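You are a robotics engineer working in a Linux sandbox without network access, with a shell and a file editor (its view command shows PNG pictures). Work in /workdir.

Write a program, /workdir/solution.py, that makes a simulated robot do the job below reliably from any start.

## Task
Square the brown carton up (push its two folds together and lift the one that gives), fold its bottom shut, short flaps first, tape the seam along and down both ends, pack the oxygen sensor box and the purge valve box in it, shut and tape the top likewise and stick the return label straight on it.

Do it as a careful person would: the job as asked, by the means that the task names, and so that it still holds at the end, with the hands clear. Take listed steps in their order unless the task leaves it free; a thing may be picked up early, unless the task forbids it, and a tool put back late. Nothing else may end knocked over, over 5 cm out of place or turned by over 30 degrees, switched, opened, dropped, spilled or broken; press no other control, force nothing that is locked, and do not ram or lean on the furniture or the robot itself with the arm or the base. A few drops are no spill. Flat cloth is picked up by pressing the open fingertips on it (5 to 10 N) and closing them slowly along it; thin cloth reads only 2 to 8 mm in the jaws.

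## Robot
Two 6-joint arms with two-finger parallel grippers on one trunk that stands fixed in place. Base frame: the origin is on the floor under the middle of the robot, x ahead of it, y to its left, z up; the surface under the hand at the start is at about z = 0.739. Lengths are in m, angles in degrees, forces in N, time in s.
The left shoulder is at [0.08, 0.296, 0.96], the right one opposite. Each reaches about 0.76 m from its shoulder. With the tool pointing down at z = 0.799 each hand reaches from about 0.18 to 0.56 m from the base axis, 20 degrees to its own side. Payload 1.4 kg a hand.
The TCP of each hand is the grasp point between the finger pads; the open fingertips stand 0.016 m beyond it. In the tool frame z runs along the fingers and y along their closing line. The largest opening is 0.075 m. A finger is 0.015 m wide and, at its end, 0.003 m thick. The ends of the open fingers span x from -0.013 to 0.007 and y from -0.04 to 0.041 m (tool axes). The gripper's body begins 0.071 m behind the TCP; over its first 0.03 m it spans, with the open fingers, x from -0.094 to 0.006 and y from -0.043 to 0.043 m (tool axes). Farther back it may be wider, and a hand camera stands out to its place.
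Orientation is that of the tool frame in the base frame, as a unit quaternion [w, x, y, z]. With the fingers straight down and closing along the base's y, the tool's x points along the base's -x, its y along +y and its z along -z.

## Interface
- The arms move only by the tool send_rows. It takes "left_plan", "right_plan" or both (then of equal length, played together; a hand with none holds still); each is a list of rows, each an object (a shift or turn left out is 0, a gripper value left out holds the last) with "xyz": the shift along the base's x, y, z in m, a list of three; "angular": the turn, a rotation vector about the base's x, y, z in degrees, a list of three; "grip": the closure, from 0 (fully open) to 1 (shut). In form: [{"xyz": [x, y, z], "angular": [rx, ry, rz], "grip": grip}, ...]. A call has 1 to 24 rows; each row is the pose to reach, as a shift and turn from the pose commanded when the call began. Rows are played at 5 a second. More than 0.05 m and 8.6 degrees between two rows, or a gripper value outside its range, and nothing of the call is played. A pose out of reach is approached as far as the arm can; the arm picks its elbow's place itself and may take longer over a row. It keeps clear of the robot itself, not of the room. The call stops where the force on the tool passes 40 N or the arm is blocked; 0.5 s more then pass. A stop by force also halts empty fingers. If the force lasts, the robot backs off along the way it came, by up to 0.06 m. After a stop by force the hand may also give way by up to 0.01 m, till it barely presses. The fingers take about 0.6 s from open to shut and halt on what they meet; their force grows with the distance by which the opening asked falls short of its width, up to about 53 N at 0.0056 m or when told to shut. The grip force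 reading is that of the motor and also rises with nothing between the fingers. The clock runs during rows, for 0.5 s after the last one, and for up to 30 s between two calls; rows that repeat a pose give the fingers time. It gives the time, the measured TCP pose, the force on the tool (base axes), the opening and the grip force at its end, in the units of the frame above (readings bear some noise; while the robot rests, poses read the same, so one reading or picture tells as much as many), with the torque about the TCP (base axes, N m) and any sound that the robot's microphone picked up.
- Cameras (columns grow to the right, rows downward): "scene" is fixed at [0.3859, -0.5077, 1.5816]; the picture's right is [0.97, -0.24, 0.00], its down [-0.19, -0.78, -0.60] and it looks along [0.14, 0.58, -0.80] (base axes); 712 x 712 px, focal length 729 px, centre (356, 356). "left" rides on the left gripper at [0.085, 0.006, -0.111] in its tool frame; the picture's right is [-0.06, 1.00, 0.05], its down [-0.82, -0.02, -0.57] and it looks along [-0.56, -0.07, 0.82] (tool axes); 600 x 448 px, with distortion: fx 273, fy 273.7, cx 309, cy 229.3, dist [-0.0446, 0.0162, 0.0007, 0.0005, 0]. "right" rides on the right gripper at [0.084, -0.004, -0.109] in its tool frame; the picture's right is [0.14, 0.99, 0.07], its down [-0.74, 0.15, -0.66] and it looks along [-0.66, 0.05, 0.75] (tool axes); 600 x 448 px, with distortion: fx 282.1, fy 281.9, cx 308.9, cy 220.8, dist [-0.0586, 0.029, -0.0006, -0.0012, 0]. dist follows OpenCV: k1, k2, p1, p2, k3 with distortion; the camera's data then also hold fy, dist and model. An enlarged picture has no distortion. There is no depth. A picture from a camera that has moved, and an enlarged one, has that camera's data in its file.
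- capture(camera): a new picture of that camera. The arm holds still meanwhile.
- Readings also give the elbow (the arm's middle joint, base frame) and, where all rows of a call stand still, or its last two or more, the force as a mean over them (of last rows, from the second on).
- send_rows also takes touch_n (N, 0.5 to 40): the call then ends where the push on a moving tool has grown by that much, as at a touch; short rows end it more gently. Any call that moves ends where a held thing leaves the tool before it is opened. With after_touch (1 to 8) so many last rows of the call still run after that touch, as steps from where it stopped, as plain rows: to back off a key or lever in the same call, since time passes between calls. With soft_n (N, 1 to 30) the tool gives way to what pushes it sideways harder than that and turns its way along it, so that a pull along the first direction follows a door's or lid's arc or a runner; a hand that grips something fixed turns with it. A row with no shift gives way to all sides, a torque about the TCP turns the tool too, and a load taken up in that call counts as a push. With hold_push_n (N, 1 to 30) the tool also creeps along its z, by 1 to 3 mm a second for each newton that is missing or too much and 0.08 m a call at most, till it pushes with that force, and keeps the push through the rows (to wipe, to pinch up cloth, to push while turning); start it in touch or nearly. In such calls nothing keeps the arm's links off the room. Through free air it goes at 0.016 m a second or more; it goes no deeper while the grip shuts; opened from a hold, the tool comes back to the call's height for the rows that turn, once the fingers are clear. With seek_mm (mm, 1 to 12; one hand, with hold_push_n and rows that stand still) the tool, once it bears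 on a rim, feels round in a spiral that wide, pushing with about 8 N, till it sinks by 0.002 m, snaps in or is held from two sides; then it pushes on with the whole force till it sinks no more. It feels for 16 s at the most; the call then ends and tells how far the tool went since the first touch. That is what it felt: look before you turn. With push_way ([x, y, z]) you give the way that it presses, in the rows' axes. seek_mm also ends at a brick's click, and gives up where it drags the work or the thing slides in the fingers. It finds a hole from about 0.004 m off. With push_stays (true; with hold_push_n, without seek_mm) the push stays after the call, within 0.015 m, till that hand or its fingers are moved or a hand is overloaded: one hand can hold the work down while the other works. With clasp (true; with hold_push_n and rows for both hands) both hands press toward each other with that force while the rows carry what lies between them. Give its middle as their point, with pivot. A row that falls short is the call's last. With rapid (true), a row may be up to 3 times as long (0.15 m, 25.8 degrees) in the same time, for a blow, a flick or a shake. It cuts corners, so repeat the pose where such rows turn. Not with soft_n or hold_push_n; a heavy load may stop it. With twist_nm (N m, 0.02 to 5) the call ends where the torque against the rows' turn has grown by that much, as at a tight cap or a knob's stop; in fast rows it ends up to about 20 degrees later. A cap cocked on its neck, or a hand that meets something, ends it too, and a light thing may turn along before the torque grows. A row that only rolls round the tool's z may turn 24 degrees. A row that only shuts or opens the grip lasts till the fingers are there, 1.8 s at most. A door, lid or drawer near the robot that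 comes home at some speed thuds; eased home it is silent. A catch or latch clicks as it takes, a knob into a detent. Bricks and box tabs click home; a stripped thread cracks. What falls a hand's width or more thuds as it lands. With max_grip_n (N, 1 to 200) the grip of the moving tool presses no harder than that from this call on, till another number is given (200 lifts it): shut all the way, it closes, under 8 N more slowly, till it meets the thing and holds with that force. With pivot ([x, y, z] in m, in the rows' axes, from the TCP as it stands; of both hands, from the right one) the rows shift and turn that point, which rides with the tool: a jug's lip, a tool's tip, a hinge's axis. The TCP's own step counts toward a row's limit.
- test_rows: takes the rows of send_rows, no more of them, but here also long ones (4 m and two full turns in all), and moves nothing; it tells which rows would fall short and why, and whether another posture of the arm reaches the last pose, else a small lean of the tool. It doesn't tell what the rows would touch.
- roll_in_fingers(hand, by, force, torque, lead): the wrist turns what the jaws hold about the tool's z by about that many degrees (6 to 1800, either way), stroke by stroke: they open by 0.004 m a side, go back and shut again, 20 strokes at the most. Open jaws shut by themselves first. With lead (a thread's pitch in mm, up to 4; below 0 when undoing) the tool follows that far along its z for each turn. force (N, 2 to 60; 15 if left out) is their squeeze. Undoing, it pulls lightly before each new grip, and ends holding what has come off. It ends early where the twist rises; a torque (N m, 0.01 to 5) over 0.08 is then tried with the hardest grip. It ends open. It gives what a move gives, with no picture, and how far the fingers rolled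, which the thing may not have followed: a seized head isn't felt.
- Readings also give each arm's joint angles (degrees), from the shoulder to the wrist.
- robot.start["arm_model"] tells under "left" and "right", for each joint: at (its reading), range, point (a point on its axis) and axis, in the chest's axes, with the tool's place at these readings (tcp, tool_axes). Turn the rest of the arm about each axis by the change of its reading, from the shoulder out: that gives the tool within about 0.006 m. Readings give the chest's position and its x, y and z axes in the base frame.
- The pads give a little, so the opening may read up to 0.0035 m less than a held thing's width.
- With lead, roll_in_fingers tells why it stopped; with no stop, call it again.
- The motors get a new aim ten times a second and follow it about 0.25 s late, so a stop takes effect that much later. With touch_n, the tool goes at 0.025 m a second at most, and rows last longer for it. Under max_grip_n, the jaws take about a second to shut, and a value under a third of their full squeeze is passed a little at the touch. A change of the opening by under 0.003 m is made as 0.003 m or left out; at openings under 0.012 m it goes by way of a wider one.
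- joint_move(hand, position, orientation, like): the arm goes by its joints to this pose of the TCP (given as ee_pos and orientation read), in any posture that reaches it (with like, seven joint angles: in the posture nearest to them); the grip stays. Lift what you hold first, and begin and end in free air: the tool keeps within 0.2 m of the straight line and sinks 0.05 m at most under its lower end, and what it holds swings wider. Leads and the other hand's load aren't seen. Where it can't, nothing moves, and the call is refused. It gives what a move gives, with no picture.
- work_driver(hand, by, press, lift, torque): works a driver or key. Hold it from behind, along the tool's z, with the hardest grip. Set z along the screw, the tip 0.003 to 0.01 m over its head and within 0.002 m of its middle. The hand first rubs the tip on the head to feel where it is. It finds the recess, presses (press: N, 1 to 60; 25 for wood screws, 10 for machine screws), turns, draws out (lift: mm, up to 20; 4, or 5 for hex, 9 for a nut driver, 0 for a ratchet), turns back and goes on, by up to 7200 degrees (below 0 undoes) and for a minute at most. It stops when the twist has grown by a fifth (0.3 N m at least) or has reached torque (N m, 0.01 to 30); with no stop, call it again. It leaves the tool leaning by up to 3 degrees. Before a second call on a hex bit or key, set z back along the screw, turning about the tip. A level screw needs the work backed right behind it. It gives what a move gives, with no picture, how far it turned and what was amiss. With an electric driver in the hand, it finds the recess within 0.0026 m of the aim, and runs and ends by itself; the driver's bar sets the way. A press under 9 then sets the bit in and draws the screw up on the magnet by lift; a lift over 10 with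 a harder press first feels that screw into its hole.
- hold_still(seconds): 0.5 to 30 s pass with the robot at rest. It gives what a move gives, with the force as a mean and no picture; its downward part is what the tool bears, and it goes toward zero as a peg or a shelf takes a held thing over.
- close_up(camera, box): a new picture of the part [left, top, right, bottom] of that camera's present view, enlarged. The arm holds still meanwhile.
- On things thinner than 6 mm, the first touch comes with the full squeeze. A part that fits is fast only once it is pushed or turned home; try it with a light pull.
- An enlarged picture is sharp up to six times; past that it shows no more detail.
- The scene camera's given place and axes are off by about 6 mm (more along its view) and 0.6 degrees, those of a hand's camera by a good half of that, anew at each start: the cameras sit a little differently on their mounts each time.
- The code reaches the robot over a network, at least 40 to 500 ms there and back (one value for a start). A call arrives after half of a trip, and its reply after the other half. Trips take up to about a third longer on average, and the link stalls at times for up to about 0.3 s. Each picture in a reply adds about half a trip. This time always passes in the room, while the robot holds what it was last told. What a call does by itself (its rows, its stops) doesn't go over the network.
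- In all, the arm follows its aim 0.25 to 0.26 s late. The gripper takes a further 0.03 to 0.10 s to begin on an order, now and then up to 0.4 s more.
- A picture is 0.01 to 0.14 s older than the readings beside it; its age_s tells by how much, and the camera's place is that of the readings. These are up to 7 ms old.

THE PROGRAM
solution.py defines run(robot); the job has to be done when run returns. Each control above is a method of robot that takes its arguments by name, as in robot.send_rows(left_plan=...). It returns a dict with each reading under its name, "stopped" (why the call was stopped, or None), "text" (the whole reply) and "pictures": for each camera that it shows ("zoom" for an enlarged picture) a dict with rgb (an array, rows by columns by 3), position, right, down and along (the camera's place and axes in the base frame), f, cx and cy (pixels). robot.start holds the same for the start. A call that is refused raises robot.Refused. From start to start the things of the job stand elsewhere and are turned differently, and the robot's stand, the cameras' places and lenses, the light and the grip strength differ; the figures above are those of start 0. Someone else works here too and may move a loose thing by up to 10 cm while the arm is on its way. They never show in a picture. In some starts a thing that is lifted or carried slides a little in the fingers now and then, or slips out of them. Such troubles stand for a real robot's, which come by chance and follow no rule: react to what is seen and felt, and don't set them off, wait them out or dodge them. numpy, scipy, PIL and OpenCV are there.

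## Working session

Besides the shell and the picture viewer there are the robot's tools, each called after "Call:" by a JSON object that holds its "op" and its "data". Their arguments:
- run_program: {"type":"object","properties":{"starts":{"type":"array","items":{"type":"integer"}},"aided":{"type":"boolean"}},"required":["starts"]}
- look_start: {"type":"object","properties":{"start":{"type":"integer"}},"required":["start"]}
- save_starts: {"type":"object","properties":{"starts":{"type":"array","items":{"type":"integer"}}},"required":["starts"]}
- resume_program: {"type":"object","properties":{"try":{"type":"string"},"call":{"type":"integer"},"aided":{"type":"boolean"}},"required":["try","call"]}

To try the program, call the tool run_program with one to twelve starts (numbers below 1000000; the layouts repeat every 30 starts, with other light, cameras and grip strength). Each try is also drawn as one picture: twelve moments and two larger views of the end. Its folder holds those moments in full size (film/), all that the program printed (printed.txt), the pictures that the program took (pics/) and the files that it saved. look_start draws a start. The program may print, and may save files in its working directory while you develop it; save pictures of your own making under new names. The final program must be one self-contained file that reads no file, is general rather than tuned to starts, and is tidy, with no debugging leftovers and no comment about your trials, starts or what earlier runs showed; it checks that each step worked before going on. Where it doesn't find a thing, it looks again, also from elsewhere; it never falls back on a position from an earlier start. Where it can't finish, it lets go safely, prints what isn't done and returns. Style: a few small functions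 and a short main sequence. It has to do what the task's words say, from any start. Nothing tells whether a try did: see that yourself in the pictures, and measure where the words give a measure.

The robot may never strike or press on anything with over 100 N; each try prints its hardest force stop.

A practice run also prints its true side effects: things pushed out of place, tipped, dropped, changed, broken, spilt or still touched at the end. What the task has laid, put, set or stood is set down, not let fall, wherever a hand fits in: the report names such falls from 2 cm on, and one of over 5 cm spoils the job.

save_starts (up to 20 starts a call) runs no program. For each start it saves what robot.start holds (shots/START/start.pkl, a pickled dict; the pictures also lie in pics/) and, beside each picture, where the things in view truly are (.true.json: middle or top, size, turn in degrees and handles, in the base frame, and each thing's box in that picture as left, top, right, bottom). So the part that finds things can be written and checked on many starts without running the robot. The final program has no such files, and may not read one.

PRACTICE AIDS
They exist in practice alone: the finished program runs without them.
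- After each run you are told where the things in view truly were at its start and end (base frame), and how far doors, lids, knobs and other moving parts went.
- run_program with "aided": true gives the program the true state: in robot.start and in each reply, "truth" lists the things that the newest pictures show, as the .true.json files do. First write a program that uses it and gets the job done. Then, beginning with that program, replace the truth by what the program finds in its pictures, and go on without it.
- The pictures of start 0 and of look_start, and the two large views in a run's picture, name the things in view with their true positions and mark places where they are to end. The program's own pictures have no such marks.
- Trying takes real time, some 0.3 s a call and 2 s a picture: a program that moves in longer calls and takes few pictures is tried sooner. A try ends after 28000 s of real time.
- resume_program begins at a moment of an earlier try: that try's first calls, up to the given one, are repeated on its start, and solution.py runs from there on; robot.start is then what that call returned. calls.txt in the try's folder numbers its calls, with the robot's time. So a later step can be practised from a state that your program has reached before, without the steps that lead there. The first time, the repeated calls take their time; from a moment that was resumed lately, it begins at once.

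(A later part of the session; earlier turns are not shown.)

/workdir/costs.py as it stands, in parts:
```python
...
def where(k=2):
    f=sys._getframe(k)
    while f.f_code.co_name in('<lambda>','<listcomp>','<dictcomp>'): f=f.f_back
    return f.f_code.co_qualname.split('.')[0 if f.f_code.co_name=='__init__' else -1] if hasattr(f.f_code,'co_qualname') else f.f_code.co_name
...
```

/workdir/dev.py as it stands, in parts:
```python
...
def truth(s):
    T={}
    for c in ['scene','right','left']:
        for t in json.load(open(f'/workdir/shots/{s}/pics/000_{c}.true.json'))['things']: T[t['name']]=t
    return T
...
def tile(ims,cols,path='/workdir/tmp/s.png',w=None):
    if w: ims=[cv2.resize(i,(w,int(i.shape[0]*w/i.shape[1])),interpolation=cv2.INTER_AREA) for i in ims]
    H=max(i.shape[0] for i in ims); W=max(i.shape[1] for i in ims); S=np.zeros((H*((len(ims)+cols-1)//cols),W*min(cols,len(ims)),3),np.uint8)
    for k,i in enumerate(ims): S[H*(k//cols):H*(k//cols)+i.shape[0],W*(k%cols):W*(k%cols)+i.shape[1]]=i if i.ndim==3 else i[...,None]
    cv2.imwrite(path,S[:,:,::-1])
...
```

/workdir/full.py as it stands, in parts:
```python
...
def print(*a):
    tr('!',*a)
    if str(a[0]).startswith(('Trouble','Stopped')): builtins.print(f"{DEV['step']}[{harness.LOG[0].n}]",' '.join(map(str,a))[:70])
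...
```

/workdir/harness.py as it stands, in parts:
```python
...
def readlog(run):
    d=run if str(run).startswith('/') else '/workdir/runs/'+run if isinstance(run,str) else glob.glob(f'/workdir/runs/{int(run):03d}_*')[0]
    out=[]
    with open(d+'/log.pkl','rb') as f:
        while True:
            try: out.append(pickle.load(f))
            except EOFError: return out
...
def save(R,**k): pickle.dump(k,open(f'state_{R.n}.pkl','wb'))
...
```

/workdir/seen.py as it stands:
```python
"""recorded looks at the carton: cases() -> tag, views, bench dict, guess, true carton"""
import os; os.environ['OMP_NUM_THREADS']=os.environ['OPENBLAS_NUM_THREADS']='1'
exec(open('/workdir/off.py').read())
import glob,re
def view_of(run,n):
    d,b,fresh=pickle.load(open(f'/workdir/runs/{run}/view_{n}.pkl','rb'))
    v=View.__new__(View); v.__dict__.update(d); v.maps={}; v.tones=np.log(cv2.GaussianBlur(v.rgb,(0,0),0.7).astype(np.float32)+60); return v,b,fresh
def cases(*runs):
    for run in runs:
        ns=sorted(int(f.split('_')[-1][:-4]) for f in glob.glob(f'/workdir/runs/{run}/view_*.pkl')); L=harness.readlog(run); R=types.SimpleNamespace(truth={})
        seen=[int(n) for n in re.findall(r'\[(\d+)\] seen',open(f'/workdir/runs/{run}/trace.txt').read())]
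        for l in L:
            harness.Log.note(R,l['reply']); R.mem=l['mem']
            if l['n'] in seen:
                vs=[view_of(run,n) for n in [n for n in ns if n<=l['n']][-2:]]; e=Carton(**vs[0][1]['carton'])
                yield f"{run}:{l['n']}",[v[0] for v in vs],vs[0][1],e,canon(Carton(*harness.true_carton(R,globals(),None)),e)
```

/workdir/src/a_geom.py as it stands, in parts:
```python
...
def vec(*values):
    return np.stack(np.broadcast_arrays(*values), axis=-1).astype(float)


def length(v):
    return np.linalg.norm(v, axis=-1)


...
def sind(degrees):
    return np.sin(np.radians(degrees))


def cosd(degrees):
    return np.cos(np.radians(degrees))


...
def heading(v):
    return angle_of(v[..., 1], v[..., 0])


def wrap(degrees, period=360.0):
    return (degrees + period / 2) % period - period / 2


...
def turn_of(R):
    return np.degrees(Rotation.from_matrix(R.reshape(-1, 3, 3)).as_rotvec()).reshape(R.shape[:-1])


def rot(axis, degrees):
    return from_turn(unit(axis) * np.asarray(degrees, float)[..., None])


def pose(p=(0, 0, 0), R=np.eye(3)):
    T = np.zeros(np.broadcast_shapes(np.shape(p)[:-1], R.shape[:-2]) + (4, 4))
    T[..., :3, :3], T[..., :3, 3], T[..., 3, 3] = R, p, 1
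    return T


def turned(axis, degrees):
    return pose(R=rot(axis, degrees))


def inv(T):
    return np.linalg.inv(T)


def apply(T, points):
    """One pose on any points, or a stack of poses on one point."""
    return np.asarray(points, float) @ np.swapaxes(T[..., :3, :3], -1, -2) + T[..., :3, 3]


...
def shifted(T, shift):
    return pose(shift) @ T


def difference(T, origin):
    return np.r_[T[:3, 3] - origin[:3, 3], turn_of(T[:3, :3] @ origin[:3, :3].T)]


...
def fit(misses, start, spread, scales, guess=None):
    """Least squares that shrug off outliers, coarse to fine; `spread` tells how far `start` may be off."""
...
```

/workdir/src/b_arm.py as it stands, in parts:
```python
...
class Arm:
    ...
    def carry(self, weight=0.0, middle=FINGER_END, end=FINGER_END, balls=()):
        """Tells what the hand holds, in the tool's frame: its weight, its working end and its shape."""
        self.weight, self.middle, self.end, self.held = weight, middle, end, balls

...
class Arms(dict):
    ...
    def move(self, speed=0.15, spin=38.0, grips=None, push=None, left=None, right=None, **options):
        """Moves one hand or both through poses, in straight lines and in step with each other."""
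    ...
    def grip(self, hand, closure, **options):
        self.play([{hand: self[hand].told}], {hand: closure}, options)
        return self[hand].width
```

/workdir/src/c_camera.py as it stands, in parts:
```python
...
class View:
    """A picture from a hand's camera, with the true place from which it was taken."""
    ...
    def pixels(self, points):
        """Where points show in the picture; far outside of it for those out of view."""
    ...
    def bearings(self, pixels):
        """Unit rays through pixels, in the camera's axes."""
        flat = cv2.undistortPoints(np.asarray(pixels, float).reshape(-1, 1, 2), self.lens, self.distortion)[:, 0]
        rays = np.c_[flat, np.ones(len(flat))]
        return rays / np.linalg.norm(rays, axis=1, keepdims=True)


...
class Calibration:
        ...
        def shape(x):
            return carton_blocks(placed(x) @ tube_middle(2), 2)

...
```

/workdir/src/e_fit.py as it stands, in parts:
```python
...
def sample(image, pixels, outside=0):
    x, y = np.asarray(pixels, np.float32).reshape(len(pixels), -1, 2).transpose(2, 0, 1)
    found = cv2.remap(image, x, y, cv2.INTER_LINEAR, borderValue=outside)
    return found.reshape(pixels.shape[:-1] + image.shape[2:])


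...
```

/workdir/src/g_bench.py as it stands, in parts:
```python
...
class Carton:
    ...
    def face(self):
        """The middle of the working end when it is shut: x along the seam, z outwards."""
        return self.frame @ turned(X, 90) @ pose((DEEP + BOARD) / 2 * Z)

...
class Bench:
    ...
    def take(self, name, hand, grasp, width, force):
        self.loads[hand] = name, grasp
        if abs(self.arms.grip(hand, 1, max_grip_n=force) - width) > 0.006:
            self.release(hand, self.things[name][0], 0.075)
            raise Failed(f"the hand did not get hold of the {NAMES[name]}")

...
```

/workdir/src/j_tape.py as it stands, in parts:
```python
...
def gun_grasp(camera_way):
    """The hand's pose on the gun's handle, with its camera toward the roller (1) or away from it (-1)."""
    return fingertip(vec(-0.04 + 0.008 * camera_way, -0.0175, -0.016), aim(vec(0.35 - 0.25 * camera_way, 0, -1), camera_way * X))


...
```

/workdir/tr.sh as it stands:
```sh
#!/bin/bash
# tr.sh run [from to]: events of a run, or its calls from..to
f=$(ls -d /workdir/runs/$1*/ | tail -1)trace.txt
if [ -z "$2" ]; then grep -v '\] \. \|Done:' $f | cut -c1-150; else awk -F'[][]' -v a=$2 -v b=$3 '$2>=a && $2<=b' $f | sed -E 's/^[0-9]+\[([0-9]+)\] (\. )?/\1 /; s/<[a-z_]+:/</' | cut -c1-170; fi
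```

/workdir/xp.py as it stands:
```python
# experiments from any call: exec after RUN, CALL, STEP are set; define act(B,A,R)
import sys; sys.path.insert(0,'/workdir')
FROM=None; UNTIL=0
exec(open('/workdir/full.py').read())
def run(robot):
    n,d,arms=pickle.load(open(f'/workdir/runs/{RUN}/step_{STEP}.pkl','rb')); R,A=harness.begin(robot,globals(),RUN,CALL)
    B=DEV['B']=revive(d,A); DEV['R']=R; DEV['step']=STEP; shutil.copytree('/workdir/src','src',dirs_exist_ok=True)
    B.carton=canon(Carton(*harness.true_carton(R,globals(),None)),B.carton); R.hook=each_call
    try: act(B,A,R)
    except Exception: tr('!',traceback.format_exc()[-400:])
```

```bash
cd /workdir && cat src/c2_shapes.py src/e2_find.py; sed -n 1,62p src/c_camera.py; grep -n "^def " src/a_geom.py src/f_plan.py src/g2_room.py exp.py dev.py | cut -d: -f3- | tr '\n' ' '
```

```text
# -------------------------------------------------------------------- shapes

BOARD, LONG, SHORT, DEEP, FLAP, SLOT = 0.0035, 0.24, 0.17, 0.101, 0.0865, 0.007
FRONT, RIGHT, BACK, LEFT = range(4)
BOXES = {"green": vec(0.0435, 0.0255, 0.0215), "blue": vec(0.061, 0.0215, 0.0185)}
GUN, FEEDER, LABEL = vec(0.154, 0.063, 0.029), vec(0.059, 0.06, 0.0375), vec(0.057, 0.038, 0.0002)
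GUN_RED = [(pose((-0.0865, -0.0175, 0)), vec(0.064, 0.0095, 0.0147))] \
    + [(pose((0.037, 0.01, 0.026), rot(Z, angle)), vec(0.0375, 0.01, 0.0005)) for angle in range(0, 180, 30)]
LABEL_WHITE = [(pose(-0.0105 * X), vec(0.0485, 0.038, 0.0002))]


def tube_middle(opening):
    """The carton's frame, from the outside of its front wall: x along that wall, y away from the working end, z inwards."""
    return pose(BOARD * Z + SHORT / 2 * vec(cosd(opening), 0, sind(opening)))


def wall_frames(opening):
    """The middle of each wall in the carton's frame: x along the wall, y along the tube, z inwards."""
    rise = SHORT * vec(cosd(opening), 0, sind(opening))
    a, b = (-LONG * X - rise) / 2, (LONG * X - rise) / 2
    creases = (a, b, b + rise, a + rise, a)
    return [pose((creases[k] + creases[k + 1]) / 2, rot(-Y, angle)) @ pose(-BOARD / 2 * Z)
            for k, angle in enumerate((0, opening, 180, 180 + opening))]


def flap_frame(walls, end, side, angle):
    """On a flap's crease: x along it, y as on its wall while it is unfolded, z inwards."""
    return walls[side] @ pose(end * (DEEP / 2 - BOARD * (side % 2)) * Y, rot(X, end * angle))


def carton_blocks(frame, opening, flaps=np.zeros(8)):
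    walls, blocks = wall_frames(opening), []
    for side, span in enumerate((LONG, SHORT, LONG, SHORT)):
        blocks.append((frame @ walls[side], vec(span, DEEP, BOARD) / 2))
        for end, angle in ((-1, flaps[side]), (1, flaps[4 + side])):
            blocks.append((frame @ flap_frame(walls, end, side, angle) @ pose(end * FLAP / 2 * Y),
                           vec(span - SLOT, FLAP, BOARD) / 2))
    return blocks


def corners(low, high):
    return np.array([(x, y, z) for x in (low[0], high[0]) for y in (low[1], high[1]) for z in (low[2], high[2])])


def dots(blocks):
    """Points that fill the blocks."""
    grids = [vec(*np.meshgrid(*(np.linspace(-h, h, int(h / 0.02) + 1 + (h > 0.005)) for h in half))) for _, half in blocks]
    return np.concatenate([apply(T, grid.reshape(-1, 3)) for (T, _), grid in zip(blocks, grids)])


def arm_hulls(hand, q, width):
    """The arm as convex pieces, each given by its corners."""
    frames = link_frames(hand, q)
    sections = ((0.016, -0.007, 0.003), (-0.024, -0.04, 0.011), (-0.056, -0.09, 0.027))
    hand_pieces = [[(x, side * (width / 2 + y), z) for z, back, thick in sections[k:k + 2]
                    for x in (back, 0.007) for y in (0, thick)] for side in (-1, 1) for k in (0, 1)]
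    hand_pieces += [corners((-0.094, -0.047, -0.09), (0.007, 0.047, -0.055)),
                    corners((-0.076, -0.032, -0.2), (-0.012, 0.032, -0.09)),
                    corners((-0.02, -0.008, -0.13), (0.08, 0.008, -0.114)),
                    corners((0.072, -0.018, -0.135), (0.104, 0.018, -0.103))]
    return [apply(frames[6], piece) for piece in hand_pieces] + [
        apply(frames[3], corners((-0.035, -0.04, -0.035), (0.108, 0.04, 0.1))),
        apply(frames[2], corners((-0.04, -0.04, 0.0), (0.25, 0.04, 0.095))),
        apply(frames[1], corners((-0.04, -0.045, -0.04), (0.04, 0.045, 0.3)))]


# ------------------------------------------------------------ finding things

CELL = 0.005
GROUND = vec(*np.mgrid[0.1:1.0:CELL, -1.0:0.7:CELL], 0)


def top_view(views, colour, points):
    """From -1 to 1 for each point of a grid: how surely the views show that colour there."""
    total, count = 0, 0.2
    for view in views:
        pixels = view.pixels(points)
        seen = sample(view.hidden, pixels, 1) == 0
        total, count = total + seen * (2 * sample(view.coloured(colour), pixels) - 1), count + seen
    return cv2.GaussianBlur(total / count, (0, 0), 0.8)


def locate(views, colour, blocks, near, radius, sectors):
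    """For each sector of turns: the frame around `near` in which the blocks' plan shows best. The best comes first."""
    plans = [apply(T, corners(CELL / 2 - half, half - CELL / 2)) @ near[:3, :3].T for T, half in blocks]
    layer = top_view(views, colour, GROUND + (near[2, 3] + plans[0][:, 2].max()) * Z)
    reach, afar = int(length(np.array(plans)).max() / CELL) + 5, length(GROUND[..., :2] - near[:2, 3]) > radius

    def best_place(turn):
        inside = np.zeros((2 * reach + 1,) * 2, np.uint8)
        for plan in plans:
            cells = np.round(apply(turned(Z, turn), plan)[:, 1::-1] / CELL + reach)
            cv2.fillConvexPoly(inside, cv2.convexHull(cells.astype(np.int32)), 1)
        ring = cv2.dilate(inside, cv2.getStructuringElement(cv2.MORPH_ELLIPSE, (9, 9))) - inside
        score = cv2.filter2D(layer, -1, inside / inside.sum() - ring / ring.sum()) - 2 * afar
        return score.max(), turn, GROUND.reshape(-1, 3)[score.argmax()] + near[2, 3] * Z

    found = sorted((max(best_place(turn) for turn in range(sector - 25, sector + 35, 5)) for sector in sectors), reverse=True)
    return [pose(place, rot(Z, turn) @ near[:3, :3]) for _, turn, place in found]


def nudged(frame, x):
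    return pose(frame[:3, 3] + x[..., :3], rot(Z, x[..., 3]) @ frame[:3, :3])


def looks_of(name, half):
    """The colour by which a thing is known, and its parts that have it."""
    return {"gun": ("red", GUN_RED), "label": ("white", LABEL_WHITE)}.get(name, (name, [(np.eye(4), 0.98 * half)]))


def match_thing(views, name, frame, half):
    """Fits a thing from a rough frame on: the share that fits, the frame and the half sizes."""
    colour, blocks = looks_of(name, half)
    stretch = 0.06 if name in BOXES and len(views) > 8 else 1e-4
    x, share = fit_shape(views, lambda x: [(nudged(frame, x) @ T, (1 + x[4]) * size) for T, size in blocks],
                         np.zeros(5), (0.015, 0.015, 0.002, 10, stretch), colour)
    return share, nudged(frame, x), (1 + x[4]) * half


def balance_colours(arms, views, front):
    """Sets each camera's colour cast so that the flat carton shows in the same brown in both."""
    points = apply(front, vec(*np.mgrid[-0.08:0.26:0.04, -0.11:0.12:0.03], 0))
    for hand, arm in arms.items():
        pixels = [(view, view.pixels(points)) for view in views if view.hand == hand]
        colours = np.concatenate([sample(view.rgb, at)[sample(view.hidden, at, 1) == 0] for view, at in pixels])
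        arm.cast = np.log((np.median(colours, 0) + 6) / (168, 136, 95)).astype(np.float32)
    for view in views:
        view.cast, view.maps = arms[view.hand].cast, {}


def table_edges(views, level):
    """Frames on the table's near, left and right edge, with x onto the table."""
    layer = top_view(views, "grey", GROUND + level * Z)

    def edge(rough, shift, turn, first, last):
        def frames(x):
            return rough @ pose(x[..., :1] * X, rot(Z, x[..., 1]))

        def greyness(x, inwards):
            points = np.stack([apply(frames(x), (inwards, y, 0)) for y in np.linspace(first, last, 40)], 1)
            return sample(layer, (points - GROUND[0, 0])[..., 1::-1] / CELL, -0.5).mean(1)

        return frames(search(lambda x: sum(greyness(x, -d) - greyness(x, d) for d in (0.008, 0.016)), (-shift, -turn), (shift, turn)))

    near = edge(pose((0.29, 0, level)), 0.15, 25, -0.6, 0.4)
    return [near, edge(near @ pose((0.15, 0.5, 0), rot(Z, -90)), 0.25, 1, -0.13, 0.13),
            edge(near @ pose((0.15, -0.85, 0), rot(Z, 90)), 0.2, 1, -0.13, 0.13)]


# ------------------------------------------------------------------- cameras

class View:
    """A picture from a hand's camera, with the true place from which it was taken."""

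    def __init__(self, arms, hand):
        arm, picture = arms[hand], arms.robot.capture(camera=hand)["pictures"][hand]
        self.hand, self.rgb = hand, np.ascontiguousarray(picture["rgb"], np.uint8)
        self.lens = np.array([[picture["f"], 0, picture["cx"] - 0.5],
                              [0, picture.get("fy", picture["f"]), picture["cy"] - 0.5], [0, 0, 1]])
        self.distortion = np.array(picture.get("dist", np.zeros(5)), float)
        self.mount = arm.mount = inv(arm.read) @ camera_pose(picture)
        self.joints = {name: arms[name].joints() for name in HANDS}
        self.widths = {name: arms[name].width for name in HANDS}
        self.place(arm)
        self.tones = np.log(cv2.GaussianBlur(self.rgb, (0, 0), 0.7).astype(np.float32) + 60)
        self.hidden, self.maps, self.cast = robot_mask(self, arms), {}, arm.cast

    def coloured(self, colour):
        if colour not in self.maps:
            self.maps[colour] = colour_map(self, colour)
        return self.maps[colour]

    def place(self, arm):
        self.tool = arm.stand @ tool_pose(self.hand, self.joints[self.hand] + arm.zero)
        self.frame = self.tool @ self.mount @ arm.eye
        self.origin = self.frame[:3, 3]
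        return self.frame

    def pixels(self, points):
        """Where points show in the picture; far outside of it for those out of view."""
        seen = apply(inv(self.frame), points)
        depth = np.maximum(seen[..., 2], 0.45 * np.linalg.norm(seen, axis=-1) + 1e-9)
        x, y = seen[..., 0] / depth, seen[..., 1] / depth
        (k1, k2, p1, p2, k3), r = self.distortion, x * x + y * y
        gain = 1 + r * (k1 + r * (k2 + r * k3))
        bent = np.stack([x * gain + 2 * p1 * x * y + p2 * (r + 2 * x * x),
                         y * gain + 2 * p2 * x * y + p1 * (r + 2 * y * y)], axis=-1)
        return np.where(seen[..., 2:] > 0, bent * self.lens[[0, 1], [0, 1]] + self.lens[:2, 2], -1e4)

    def bearings(self, pixels):
        """Unit rays through pixels, in the camera's axes."""
        flat = cv2.undistortPoints(np.asarray(pixels, float).reshape(-1, 1, 2), self.lens, self.distortion)[:, 0]
        rays = np.c_[flat, np.ones(len(flat))]
        return rays / np.linalg.norm(rays, axis=1, keepdims=True)


def features(view):
    """Bearings and descriptors of the marks in a picture, without those on the gripper."""
    grey = cv2.cvtColor(view.rgb, cv2.COLOR_RGB2GRAY)
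    gripper = [(0.006, y, z) for z, half in ((0.02, 0.045), (-0.055, 0.068), (-0.1, 0.068)) for y in (-half, half)]
    free = np.full(grey.shape, 255, np.uint8)
    cv2.fillConvexPoly(free, cv2.convexHull(view.pixels(apply(view.tool, gripper)).astype(np.int32)), 0)
    marks, looks = cv2.SIFT_create(1800, contrastThreshold=0.02).detectAndCompute(grey, free)
    if len(marks) < 2:
        return np.tile(Z, (2, 1)), np.zeros((2, 128), np.float32)
    return view.bearings(np.array([mark.pt for mark in marks]) - 0.25), np.sqrt(looks / looks.sum(1, keepdims=True))


def shared_marks(first, second):
def vec(*values): def length(v): def unit(v): def sind(degrees): def cosd(degrees): def angle_of(y, x): def heading(v): def wrap(degrees, period=360.0): def from_turn(turn): def turn_of(R): def rot(axis, degrees): def pose(p=(0, 0, 0), R=np.eye(3)): def turned(axis, degrees): def inv(T): def apply(T, points): def spread_out(T, points): def shifted(T, shift): def difference(T, origin): def close_to(T, other, distance, degrees): def blend(A, B, share): def aim(fingers, camera_side): def fit(misses, start, spread, scales, guess=None): def search(cost, low, high, count=300, rounds=7): def arm_balls(hand, q, width, held=()): def gaps(middles, radii, blocks, balls=None): def risk(hand, T, blocks, balls=None, width=0.0, held=(), touching=6, margin=0.0): def leaning(lean_x, lean_y, roll): def fingertip(point, R): def smoothest(options, costs, turn): def plan_stroke(hand, points, scenes, wish, turn=60): def plan_way(hand, start, goal, blocks, balls, width, held=()): def survey(arms): def choose_spot(bench, cartons, wish, slack, inset, awkward=lambda frames: 0): def crowding(bench, name, frame, margin, others=True): def free_place(bench, name, margin, low, high, awkward): def tip(p,R): return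 pose(vec(*p)-R@FINGER_END,R) def other(A,h): o=A[OTHER[h]]; return arm_balls(o.hand,solve_joints(o.hand,o.goal)[0],o.width) def fat(blocks,d=0.008): return [(T,h+d) for T,h in blocks] def go(A,h,T,blocks,held=(),**k): def gun_at(p,forward,raise_): def look_from(A,h,cam,P,env,M): def zoom(R,A,h,P,half=70): def note(what,hand,value,least=0.0): def cdiff(a,b): def canon(t,e): def probe(tag,expect=None): def resume(robot,run,n): def sync(B): B.carton=canon(Carton(*harness.true_carton(DEV['R'],globals())),B.carton) def taping(R,A,B): def probe_tape(): def spot(B,x,y,a,end): return pose((x,y,B.level),rot(Z,a)@rot(X,90*end)) def true_thing(k): def why(hand,T,blocks,balls=None,width=0.0,held=(),touching=6): def truth(s): def start(s): return pickle.load(open(f'/workdir/shots/{s}/start.pkl','rb')) def loadpic(path): def project(p,P): def topview(p,z,x0=0.0,x1=1.0,y0=-0.9,y1=0.6,res=0.003): def views(run,g,name='views.pkl'): def tile(ims,cols,path='/workdir/tmp/s.png',w=None): def line(im,px,col=(0,255,0),closed=False): def saveviews(vs,T,name='views.pkl'): pickle.dump(([{k:x for k,x in v.__dict__.items() if k not in('tones','maps')} for v in vs],T),open(name,'wb')) def overlay(g,v,blocks,colour='brown',reach=4,spacing=0.008): 
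```

```bash
cd /workdir && cat > solution.py <<'E'
RUN,CALL,STEP='097_start4',209,5
exec(open('/workdir/xp.py').read())
def act(B,A,R):
    grasp=gun_grasp(1); B.loads['right']=('gun',grasp); face=B.carton.face(); end=LONG/2+BOARD+ROLLER_RADIUS
    def gun(along,up,raised): return face @ pose((along, 0, up), rot(X, 90) @ rot(Z, -raised)) @ pose(-ROLLER) @ grasp
    B.go('right',gun(end+0.02,0.03,100))
    View(A,'left'); View(A,'right'); R.capture(camera='scene')
    A.move(0.08,right=gun(end+0.02,-0.05,100))
    View(A,'left'); View(A,'right')
E
grep -c . runs/097_start4/calls.txt; sed -n 209,212p runs/097_start4/calls.txt
```

```text
324
209 467.8 s send_rows
210 473.4 s send_rows
211 476.5 s send_rows
212 477.6 s send_rows
```

Call:
{"op": "resume_program", "data": {"try": "097_start4", "call": 209, "aided": true}}

```text
start 4: the program ran to its end; ended at 480 s after 8 calls; force stops 0; side effects: ship carton back bottom is still touched; ship carton front bottom is still touched; ship gun is still touched; picture: runs/098_start4/film.png
truly, at the start (base frame, m): brown carton middle [0.398, -0.053, 0.734], turned -48.0 degrees; oxygen sensor box middle [0.331, 0.153, 0.75], turned -99.0 degrees; brown carton inside top [0.364, -0.083, 0.821], turned -48.0 degrees; purge valve box middle [0.447, 0.256, 0.753], turned 146.0 degrees; return label middle [0.569, 0.211, 0.807], turned -92.0 degrees; brown carton left bottom flap middle [0.307, -0.087, 0.741], turned to 0.0 degrees (shut 90.0, open 0.0); brown carton front bottom flap middle [0.327, -0.116, 0.734], turned to 0.0 degrees (shut 90.0, open 0.0); brown carton left wall middle [0.374, -0.027, 0.741], turned to 2.0 degrees (shut 90.0, open 0.0); brown carton left top flap middle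 [0.442, 0.033, 0.741], turned to 0.0 degrees (shut 90.0, open 0.0); brown carton front top flap middle [0.468, 0.009, 0.734], turned to 0.0 degrees (shut 90.0, open 0.0); brown carton back bottom flap middle [0.44, -0.243, 0.744], turned to 0.0 degrees (shut 90.0, open 0.0); label feeder middle [0.595, 0.21, 0.77], turned -92.0 degrees; brown carton back wall middle [0.51, -0.181, 0.744], turned to 178.0 degrees (shut 90.0, open 0.0); brown carton right bottom flap middle [0.466, -0.267, 0.737], turned to -0.0 degrees (shut 90.0, open 0.0); brown carton right wall middle [0.534, -0.207, 0.737], turned to 2.0 degrees (shut 90.0, open 0.0); brown carton back top flap middle [0.581, -0.118, 0.744], turned to 0.0 degrees (shut 90.0, open 0.0)
truly, at the end (base frame, m): brown carton middle [0.362, -0.153, 0.869], turned -55.0 degrees; oxygen sensor box middle [0.397, 0.381, 0.75], turned 8.0 degrees; brown carton inside top [0.434, -0.103, 0.913], turned -55.0 degrees; purge valve box middle [0.447, 0.256, 0.753], turned 146.0 degrees; return label middle [0.569, 0.211, 0.807], turned -92.0 degrees; brown carton front bottom flap middle [0.398, -0.128, 0.919], turned to 90.5 degrees (shut 90.0, open 0.0); brown carton back bottom flap middle [0.471, -0.08, 0.919], turned to 90.5 degrees (shut 90.0, open 0.0); red tape gun middle [0.57, -0.287, 1.009], turned 126.0 degrees; brown carton left bottom flap middle [0.389, -0.04, 0.912], turned to 94.1 degrees (shut 90.0, open 0.0); brown carton right bottom flap middle [0.479, -0.169, 0.913], turned to 93.5 degrees (shut 90.0, open 0.0); brown carton back wall middle [0.506, -0.055, 0.869], turned to 90.6 degrees (shut 90.0, open 0.0); brown carton right wall middle [0.504, -0.204, 0.869], turned to 89.4 degrees (shut 90.0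, open 0.0); brown carton front top flap middle [0.362, -0.153, 0.775], turned to 0.1 degrees (shut 90.0, open 0.0); leaflet middle [0.802, -0.098, 0.865], turned -67.0 degrees; label feeder middle [0.595, 0.21, 0.77], turned -92.0 degrees
truly, parts that move: brown carton left bottom flap turns from 90 (shut) to 0 (open) degrees: 0 at the start, 0 to 156.9 on the way, 94.1 at the end; brown carton front bottom flap turns from 90 (shut) to 0 (open) degrees: 0 at the start, 0 to 90.5 on the way, 90.5 at the end; brown carton left wall turns from 90 (shut) to 0 (open) degrees: 2 at the start, 2 to 90.6 on the way, 89.4 at the end; brown carton left top flap turns from 90 (shut) to 0 (open) degrees: 0 at the start, 0 to 0 on the way, -0 at the end; brown carton front top flap turns from 90 (shut) to 0 (open) degrees: 0 at the start, -0.4 to 1.4 on the way, 0.1 at the end; brown carton back bottom flap turns from 90 (shut) to 0 (open) degrees: 0 at the start, -0.1 to 90.5 on the way, 90.5 at the end; brown carton back wall turns from 90 (shut) to 0 (open) degrees: 178 at the start, 89.4 to 178 on the way, 90.6 at the end; brown carton right bottom flap turns from 90 (shut) to 0 (open) degrees: -0 at the start, -0 to 155.5 on the way, 93.5 at the end
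```

```bash
cd /workdir && ls runs/098_start4/pics; ./tr.sh 098 0 999; python3 -c "
from PIL import Image
import glob
a=[Image.open(f) for f in sorted(glob.glob('runs/098_start4/pics/*.png'))][-5:]
W=Image.new('RGB',(1900,896))
for i,k in enumerate((0,1,3,4)): W.paste(a[k],(600*(i%2),448*(i//2)))
W.paste(a[2],(1200,0))
W.save('tmp/v.png')"
```

```text
255_left.json
255_left.png
256_right.json
256_right.png
257_scene.json
257_scene.png
259_left.json
259_left.png
260_right.json
260_right.png
210 go:120 off 0 0 0, 0 0 0 op 89 fl 90 94 90 94 | 0 1 -6 F 0 -1 22 ; 6 -30 4 F 6 -4 -3 gun off -1 -2 -1, -28 tilt 65 
211 go:120 off 0 0 0, 0 0 0 op 89 fl 90 94 90 94 | 0 1 -7 F 2 -2 21 ; 4 1 3 F 4 -2 -2 gun off -2 -1 -4, -81 tilt 90 
215  off 0 0 0, 0 0 0 op 89 fl 90 94 90 94 | 0 1 -7 F 1 -2 22 ; 2 2 4 F 0 0 -3 gun off -2 -2 -5, -80 tilt 90 
```

View /workdir/tmp/v.png

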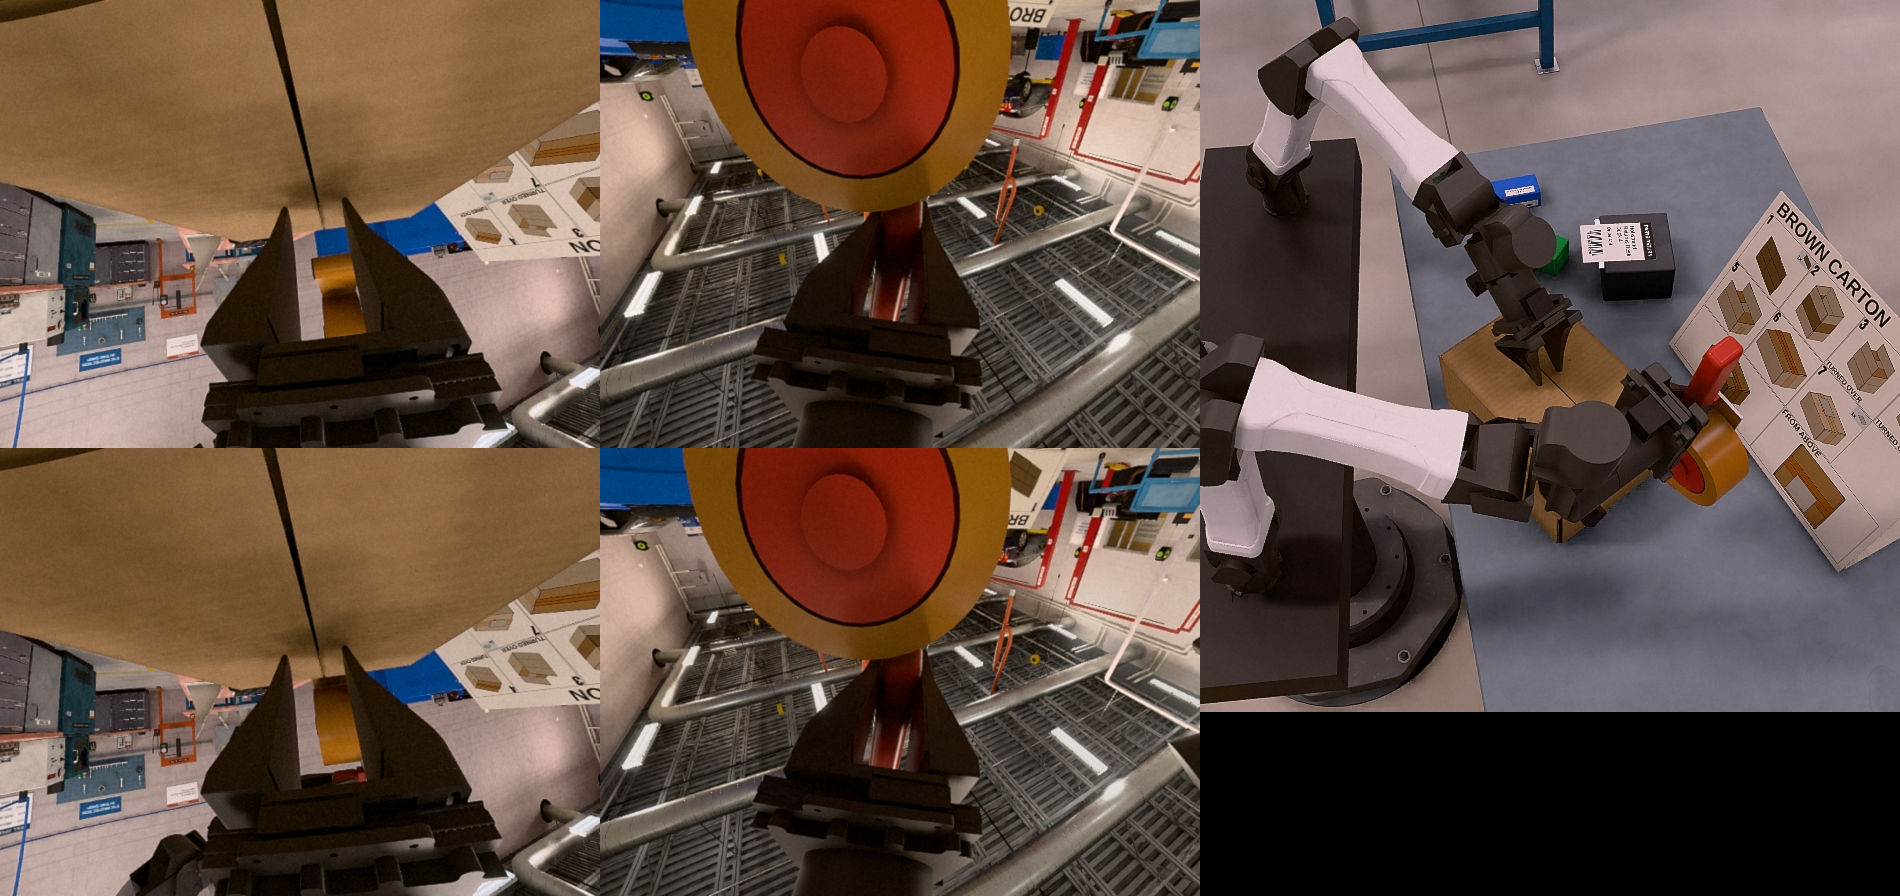

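```bash
cd /workdir && cat > solution.py <<'E'
RUN,CALL,STEP='097_start4',207,5
exec(open('/workdir/xp.py').read())
def act(B,A,R):
    T=A['right'].goal; A.grip('right',0.6)
    for dx,dz,a in ((0,0,0),(0,-0.008,0),(0,-0.004,6),(0,-0.004,14),(0.01,-0.004,0),(-0.015,-0.004,0),(0,-0.004,-6)):
        A.move(0.05,right=[T@pose((dx,0,dz),rot(Y,a))]*2); View(A,'right')
    A.move(0.05,right=[T@pose((0,0,-0.002),rot(Y,5))]*2); grasp=gun_grasp(1)
    B.take('gun','right',grasp,0.022,200); View(A,'right')
    A['right'].carry(4.4, apply(inv(grasp), 0.02 * X), apply(inv(grasp), ROLLER), np.c_[apply(inv(grasp), GUN_BALLS[:, :3]), GUN_BALLS[:, 3]])
    A.move(0.1, right=shifted(A["right"].goal, 0.04 * Z))
    face=B.carton.face(); end=LONG/2+BOARD+ROLLER_RADIUS
    def gun(along,up,raised): return face @ pose((along, 0, up), rot(X, 90) @ rot(Z, -raised)) @ pose(-ROLLER) @ grasp
    B.go('right',gun(end+0.02,0.02,100))
    View(A,'left'); View(A,'right')
    A.move(0.05,right=[shifted(A['right'].goal,-0.015*face[:3,1])]*2)
    View(A,'left')
    A.move(0.05,right=[shifted(A['right'].goal,-0.015*face[:3,1])]*2)
    View(A,'left')
E
python3 - <<'E'
import sys; sys.path.insert(0,'/workdir')
import dev
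print({tuple(dev.truth(s).get('red tape gun',{}).get('size',())) for s in range(20)})
E
```

```text
{(), (0.307, 0.125, 0.058)}
```

Call:
{"op": "resume_program", "data": {"try": "097_start4", "call": 207, "aided": true}}

```text
start 4: the program ran to its end; ended at 493 s after 27 calls; force stops 0; side effects: ship carton back bottom is still touched; ship carton front bottom is still touched; ship gun is still touched; picture: runs/099_start4/film.png
truly, at the start (base frame, m): brown carton middle [0.398, -0.053, 0.734], turned -48.0 degrees; oxygen sensor box middle [0.331, 0.153, 0.75], turned -99.0 degrees; brown carton inside top [0.364, -0.083, 0.821], turned -48.0 degrees; purge valve box middle [0.447, 0.256, 0.753], turned 146.0 degrees; return label middle [0.569, 0.211, 0.807], turned -92.0 degrees; brown carton left bottom flap middle [0.307, -0.087, 0.741], turned to 0.0 degrees (shut 90.0, open 0.0); brown carton front bottom flap middle [0.327, -0.116, 0.734], turned to 0.0 degrees (shut 90.0, open 0.0); brown carton left wall middle [0.374, -0.027, 0.741], turned to 2.0 degrees (shut 90.0, open 0.0); brown carton left top flap middle [0.442, 0.033, 0.741], turned to 0.0 degrees (shut 90.0, open 0.0); brown carton front top flap middle [0.468, 0.009, 0.734], turned to 0.0 degrees (shut 90.0, open 0.0); brown carton back bottom flap middle [0.44, -0.243, 0.744], turned to 0.0 degrees (shut 90.0, open 0.0); label feeder middle [0.595, 0.21, 0.77], turned -92.0 degrees; brown carton back wall middle [0.51, -0.181, 0.744], turned to 178.0 degrees (shut 90.0, open 0.0); brown carton right bottom flap middle [0.466, -0.267, 0.737], turned to -0.0 degrees (shut 90.0, open 0.0); brown carton right wall middle [0.534, -0.207, 0.737], turned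 to 2.0 degrees (shut 90.0, open 0.0); brown carton back top flap middle [0.581, -0.118, 0.744], turned to 0.0 degrees (shut 90.0, open 0.0)
truly, at the end (base frame, m): brown carton middle [0.362, -0.153, 0.869], turned -55.0 degrees; oxygen sensor box middle [0.397, 0.381, 0.75], turned 8.0 degrees; brown carton inside top [0.434, -0.104, 0.913], turned -55.0 degrees; purge valve box middle [0.447, 0.256, 0.753], turned 146.0 degrees; return label middle [0.569, 0.211, 0.807], turned -92.0 degrees; brown carton front bottom flap middle [0.398, -0.128, 0.919], turned to 90.5 degrees (shut 90.0, open 0.0); brown carton back bottom flap middle [0.471, -0.08, 0.919], turned to 90.5 degrees (shut 90.0, open 0.0); red tape gun middle [0.546, -0.307, 1.078], turned 97.0 degrees; brown carton left bottom flap middle [0.389, -0.04, 0.912], turned to 94.1 degrees (shut 90.0, open 0.0); brown carton right bottom flap middle [0.479, -0.169, 0.913], turned to 93.5 degrees (shut 90.0, open 0.0); brown carton back wall middle [0.506, -0.055, 0.869], turned to 90.6 degrees (shut 90.0, open 0.0); brown carton right wall middle [0.504, -0.204, 0.869], turned to 89.4 degrees (shut 90.0, open 0.0); brown carton front top flap middle [0.362, -0.153, 0.775], turned to 0.1 degrees (shut 90.0, open 0.0); brown carton right top flap middle [0.503, -0.204, 0.779], turned to 0.0 degrees (shut 90.0, open 0.0); leaflet middle [0.802, -0.098, 0.865], turned -67.0 degrees; label feeder middle [0.595, 0.21, 0.77], turned -92.0 degrees
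truly, parts that move: brown carton left bottom flap turns from 90 (shut) to 0 (open) degrees: 0 at the start, 0 to 156.9 on the way, 94.1 at the end; brown carton front bottom flap turns from 90 (shut) to 0 (open) degrees: 0 at the start, 0 to 90.5 on the way, 90.5 at the end; brown carton left wall turns from 90 (shut) to 0 (open) degrees: 2 at the start, 2 to 90.6 on the way, 89.4 at the end; brown carton left top flap turns from 90 (shut) to 0 (open) degrees: 0 at the start, 0 to 0 on the way, -0 at the end; brown carton front top flap turns from 90 (shut) to 0 (open) degrees: 0 at the start, -0.4 to 1.4 on the way, 0.1 at the end; brown carton back bottom flap turns from 90 (shut) to 0 (open) degrees: 0 at the start, -0.1 to 90.5 on the way, 90.5 at the end; brown carton back wall turns from 90 (shut) to 0 (open) degrees: 178 at the start, 89.4 to 178 on the way, 90.6 at the end; brown carton right bottom flap turns from 90 (shut) to 0 (open) degrees: -0 at the start, -0 to 155.5 on the way, 93.5 at the end
```

```bash
cd /workdir && ./tr.sh 099 222 999; cat > tmp/a.py <<'E'
exec(open('/workdir/seen.py').read())
run='099_start4'; ns=sorted(int(f.split('_')[-1][:-4]) for f in glob.glob(f'/workdir/runs/{run}/view_*.pkl')); print(ns)
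vs=[view_of(run,n) for n in ns]
ims=[]
for k in (0,3,7):
    v,b,fresh=vs[k]; ims.append(v.rgb)
for k in (8,10,11):
    v,b,fresh=vs[k]; ims.append(cv2.resize(v.rgb[150:374,170:470],(600,448),interpolation=cv2.INTER_CUBIC))
dev.tile(ims,3,'/workdir/tmp/v.png')
E
python3 tmp/a.py
```

```text
223  off 0 0 0, 0 0 0 op 89 fl 90 94 90 94 | 0 1 -6 F 0 0 23 ; -1 0 -2 F 1 -1 -1 
224 take:195 off 0 0 0, 0 0 0 op 89 fl 90 94 90 94 | 0 1 -6 F 2 0 22 ; -1 1 -2 F 0 -1 -1 gun off 1 0 0, 1 tilt 0 
226  off 0 0 0, 0 0 0 op 89 fl 90 94 90 94 | 0 1 -7 F 0 -1 23 ; 2 -2 5 F 1 0 -5 gun off 0 0 0, -0 tilt 1 
227 go:120 off 0 0 0, 0 0 0 op 89 fl 90 94 90 94 | 0 1 -7 F 1 -1 22 ; 0 -31 6 F 4 -1 -3 gun off 1 -3 -3, -31 tilt 70 
228 go:120 off 0 0 0, 0 0 0 op 89 fl 90 94 90 94 | 0 1 -7 F 1 -1 21 ; 0 2 5 F 3 -1 -3 gun off 0 -1 -6, -80 tilt 95 
231  off 0 0 0, 0 0 0 op 89 fl 90 94 90 94 | 0 1 -7 F 1 0 23 ; 4 -1 5 F 2 0 -3 gun off 0 -1 -5, -80 tilt 95 
233  off 0 0 0, 0 0 0 op 89 fl 90 94 90 94 | 0 1 -7 F 1 -1 22 ; 2 0 4 F 2 0 -6 gun off -1 -1 -5, -80 tilt 95 
[210, 212, 214, 216, 218, 220, 222, 225, 229, 230, 232, 234]
```

View /workdir/tmp/v.png

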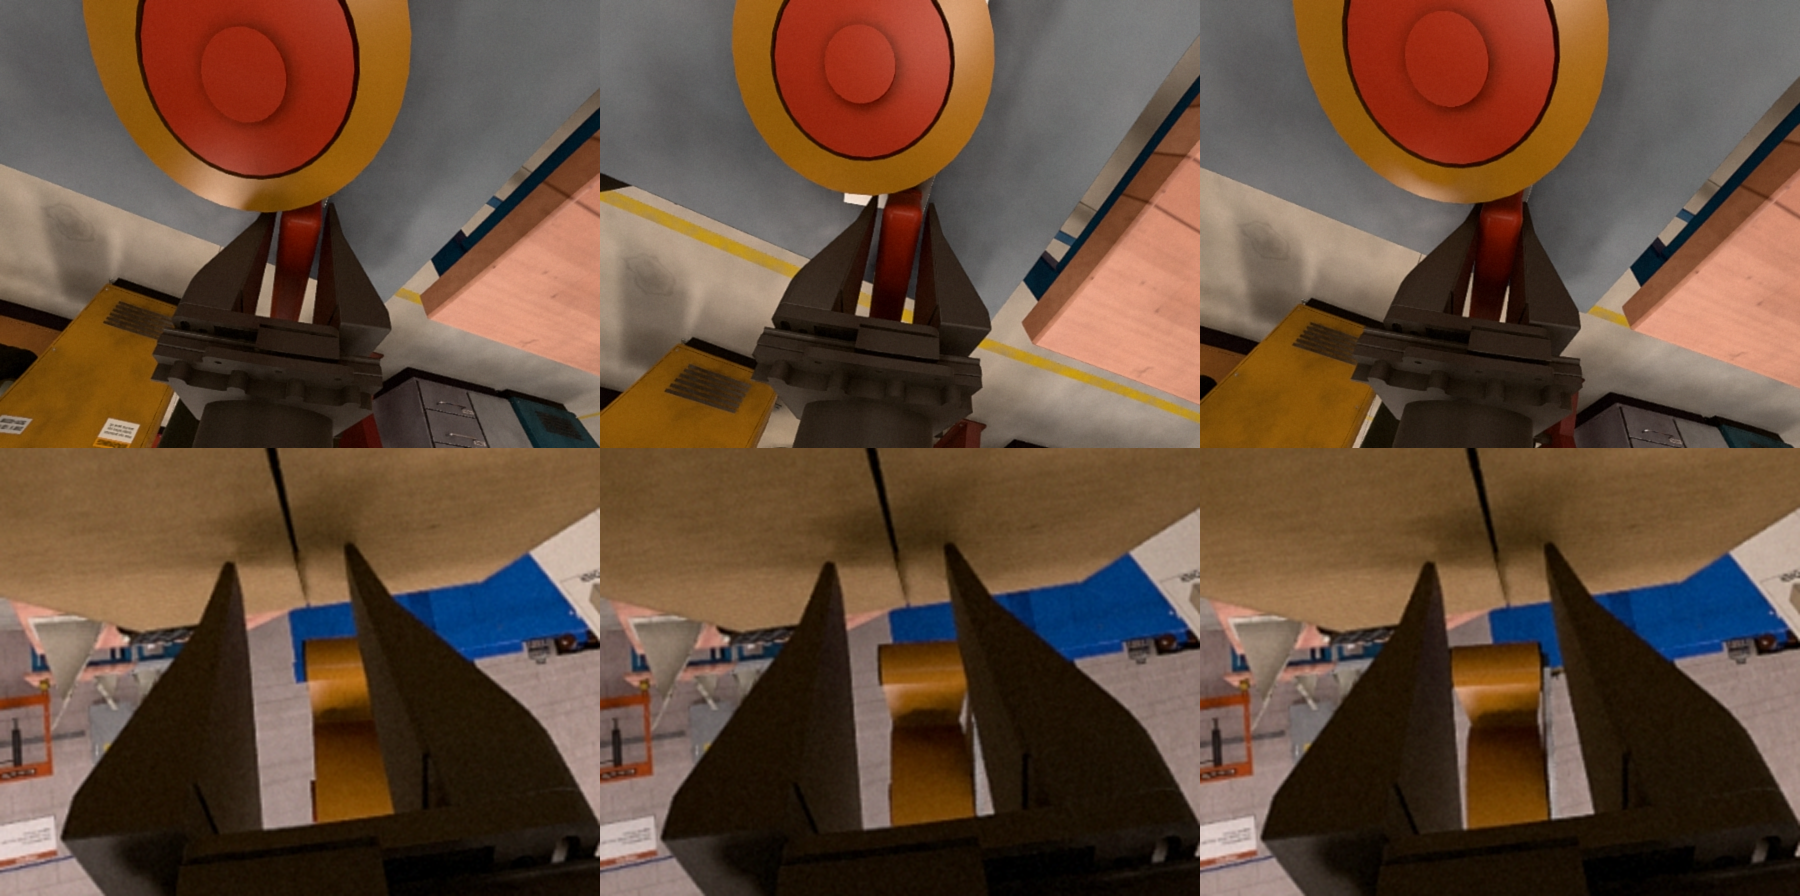

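```bash
cd /workdir && sed -n '/^def fit/,/^def search/p' src/a_geom.py; cat > tmp/a.py <<'E'
exec(open('/workdir/seen.py').read())
run='099_start4'; ns=sorted(int(f.split('_')[-1][:-4]) for f in glob.glob(f'/workdir/runs/{run}/view_*.pkl'))
vs=[view_of(run,n) for n in ns]; W=harness.readlog(run)[-1]['mem']['W']
t=vs[0][2]['red tape gun']; G=W@pose(t['centre'],rot(Z,t['yaw'])); G0=vs[0][1]['things']['gun'][0]
if abs(wrap(heading(G[:3,0])-heading(G0[:3,0])))>90: G=G@turned(Z,180)
print(difference(G,G0))
ang=np.arange(0,360,5.); rays=vec(cosd(ang),sind(ang),0); rad=np.arange(0.026,0.07,0.00025)
def edges(v,T):
    P=vec(0.037,0.01,0.025)+rays[:,None]*rad[:,None]; px=v.pixels(apply(T,P)); tone=sample(v.tones,px,np.nan)
    ok=~np.isnan(tone[...,0]).any(1); r=tone[...,0]
    dip=np.minimum(r[:,:-16],r[:,16:])-r[:,8:-8]; k=dip[:,:90].argmax(1)+8
    ch=np.linalg.norm(tone[:,6:]-tone[:,:-6],axis=2); j=np.arange(ch.shape[1])+3
    ch=np.where(abs(j-k[:,None]-62)<14,ch,0); m=np.nan_to_num(ch).argmax(1)+3
    i=np.arange(len(ang)); return px[i,k][ok],px[i,m][ok]
def miss(v,T,px,c,r):
    C=inv(T)@v.frame; d=v.bearings(px)@C[:3,:3].T; p=C[:3,3]+d*((c[2]-C[2,3])/d[:,2:]); return (length(p-c)-r)*1000
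E=[edges(v[0],G) for v in vs[:7]]
def all_(x):
    return np.concatenate([miss(v[0],G,e[k],vec(x[0],x[1],x[2+k]),x[4+k]) for v,e in zip(vs,E) for k in (0,1)])
s=least_squares(all_,[0.037,0.01,0.025,0.024,0.0385,0.055],loss='soft_l1',f_scale=0.3); print(s.x*1000,np.median(abs(s.fun)),[len(e[0]) for e in E]); x0=s.x
x0=np.array([*x0[:2],0.025,0.024,*x0[4:]])
s=least_squares(lambda x:all_(np.r_[x[:2],0.0245+x[4],0.024+x[4],x[2:4]]),[0.037,0.01,0.0385,0.055,0],loss='soft_l1',f_scale=0.3); print(s.x*1000); x=s.x; x0=np.r_[x[:2],0.0245+x[4],0.024+x[4],x[2:4]]
grasp=gun_grasp(1)
for tag,(v,b,f) in [(n,vs[k]) for k,n in enumerate(ns) if vs[k][0].hand=='right']+[(n,view_of('098_start4',n)) for n in (213,217)]:
    held=lambda x:v.tool@pose(x[:3],rot(Y,x[3]))@inv(grasp)
    tr=inv(v.tool)@G@grasp; out=[]
    for sz in (0.02,0.002):
        x=np.zeros(4)
        for _ in range(3):
            e=edges(v,held(x)); x=fit(lambda x:np.concatenate([3*miss(v,held(x),e[k],vec(x0[0],x0[1],x0[2+k]),x0[4+k]) for k in (0,1)]),np.zeros(4),(0.01,0.003,sz,10),(3,1),x)
        out.append(x*[1000,1000,1000,1])
    print(tag,*[o.round(1) for o in out],'true',(1000*tr[:3,3]).round(1),turn_of(tr[:3,:3]).round(1))
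E
python3 tmp/a.py
```

```text
def fit(misses, start, spread, scales, guess=None):
    """Least squares that shrug off outliers, coarse to fine; `spread` tells how far `start` may be off."""
    x, spread = np.array(start if guess is None else guess, float), np.asarray(spread, float)
    for scale in scales:
        miss = misses(x)
        slope = np.column_stack([(misses(x + step) - miss) * 1e3 for step in np.diag(spread * 1e-3)])
        weight = 1 / (scale ** 2 + miss ** 2)
        normal = slope.T @ (slope * weight[:, None]) + np.eye(len(x))
        x -= spread * np.linalg.solve(normal, slope.T @ (miss * weight) + (x - start) / spread)
    return x


def search(cost, low, high, count=300, rounds=7):
[ 0.009  0.    -0.     0.     0.     0.197]
[37.664  7.366 21.485 21.534 36.621 53.392] 0.19060857649414592 [43, 43, 43, 44, 47, 38, 43]
[37.66   7.362 36.51  53.542 -2.737]
210 [-1.4 -1.5 -1.8 -0.2] [-1.5 -1.5 -1.6 -0.1] true [-0.9 -0.4 -1.5] [ 0.1  0.1 -0.9]
212 [-0.6  0.2  0.7 -0.1] [-0.6  0.2  0.6 -0.2] true [-0.1  1.2  0.8] [-0.3  0.3 -0.8]
214 [-2.7 -2.1  3.6 -5.9] [-2.7 -2.1  3.2 -6.4] true [-2.2 -0.8  3.6] [ 0.4 -6.2 -0.7]
216 [  5.3  -6.2 -22.  -16.9] [ 4.8 -6.1 -2.1  0.9] true [-2.1  0.1  2.4] [  0.1 -13.8  -0.9]
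218 [-11.9  -3.    5.   -0.7] [-11.9  -3.1   4.8  -0.9] true [-12.2  -2.6   6.6] [ 0.8 -0.1 -0.6]
220 [-3.9  1.  -4.9 -3. ] [-4.   1.  -3.6 -1.8] true [15.9 -0.5  1.4] [-0.1  0.3 -0.8]
222 [-1.6 -1.6  4.2  5.3] [-1.4 -1.6  3.7  4.9] true [-1.4 -1.8  5.2] [ 0.5  5.8 -0.5]
225 [ 1.1 -1.3 -2.8 -4.9] [ 1.  -1.4 -2.5 -4.7] true [ 0.8 -0.2 -3.1] [-0.2 -4.9 -0.8]
230 [ 1.9 -1.9 -3.4 -5.2] [ 1.7 -2.  -2.7 -4.7] true [ 337.2 -295.9 -304.9] [-111.2   23.8 -137.6]
213 [-0.8 -1.6 -2.3 -0.2] [-0.8 -1.6 -2.1  0. ] true [ 347.7 -295.7 -304.3] [-111.3   23.1 -137.7]
217 [-1.2 -1.3 -2.1 -0.7] [-1.3 -1.3 -1.7 -0.3] true [ 268.6 -281.3 -313.7] [-111.1   23.7 -137.4]
```

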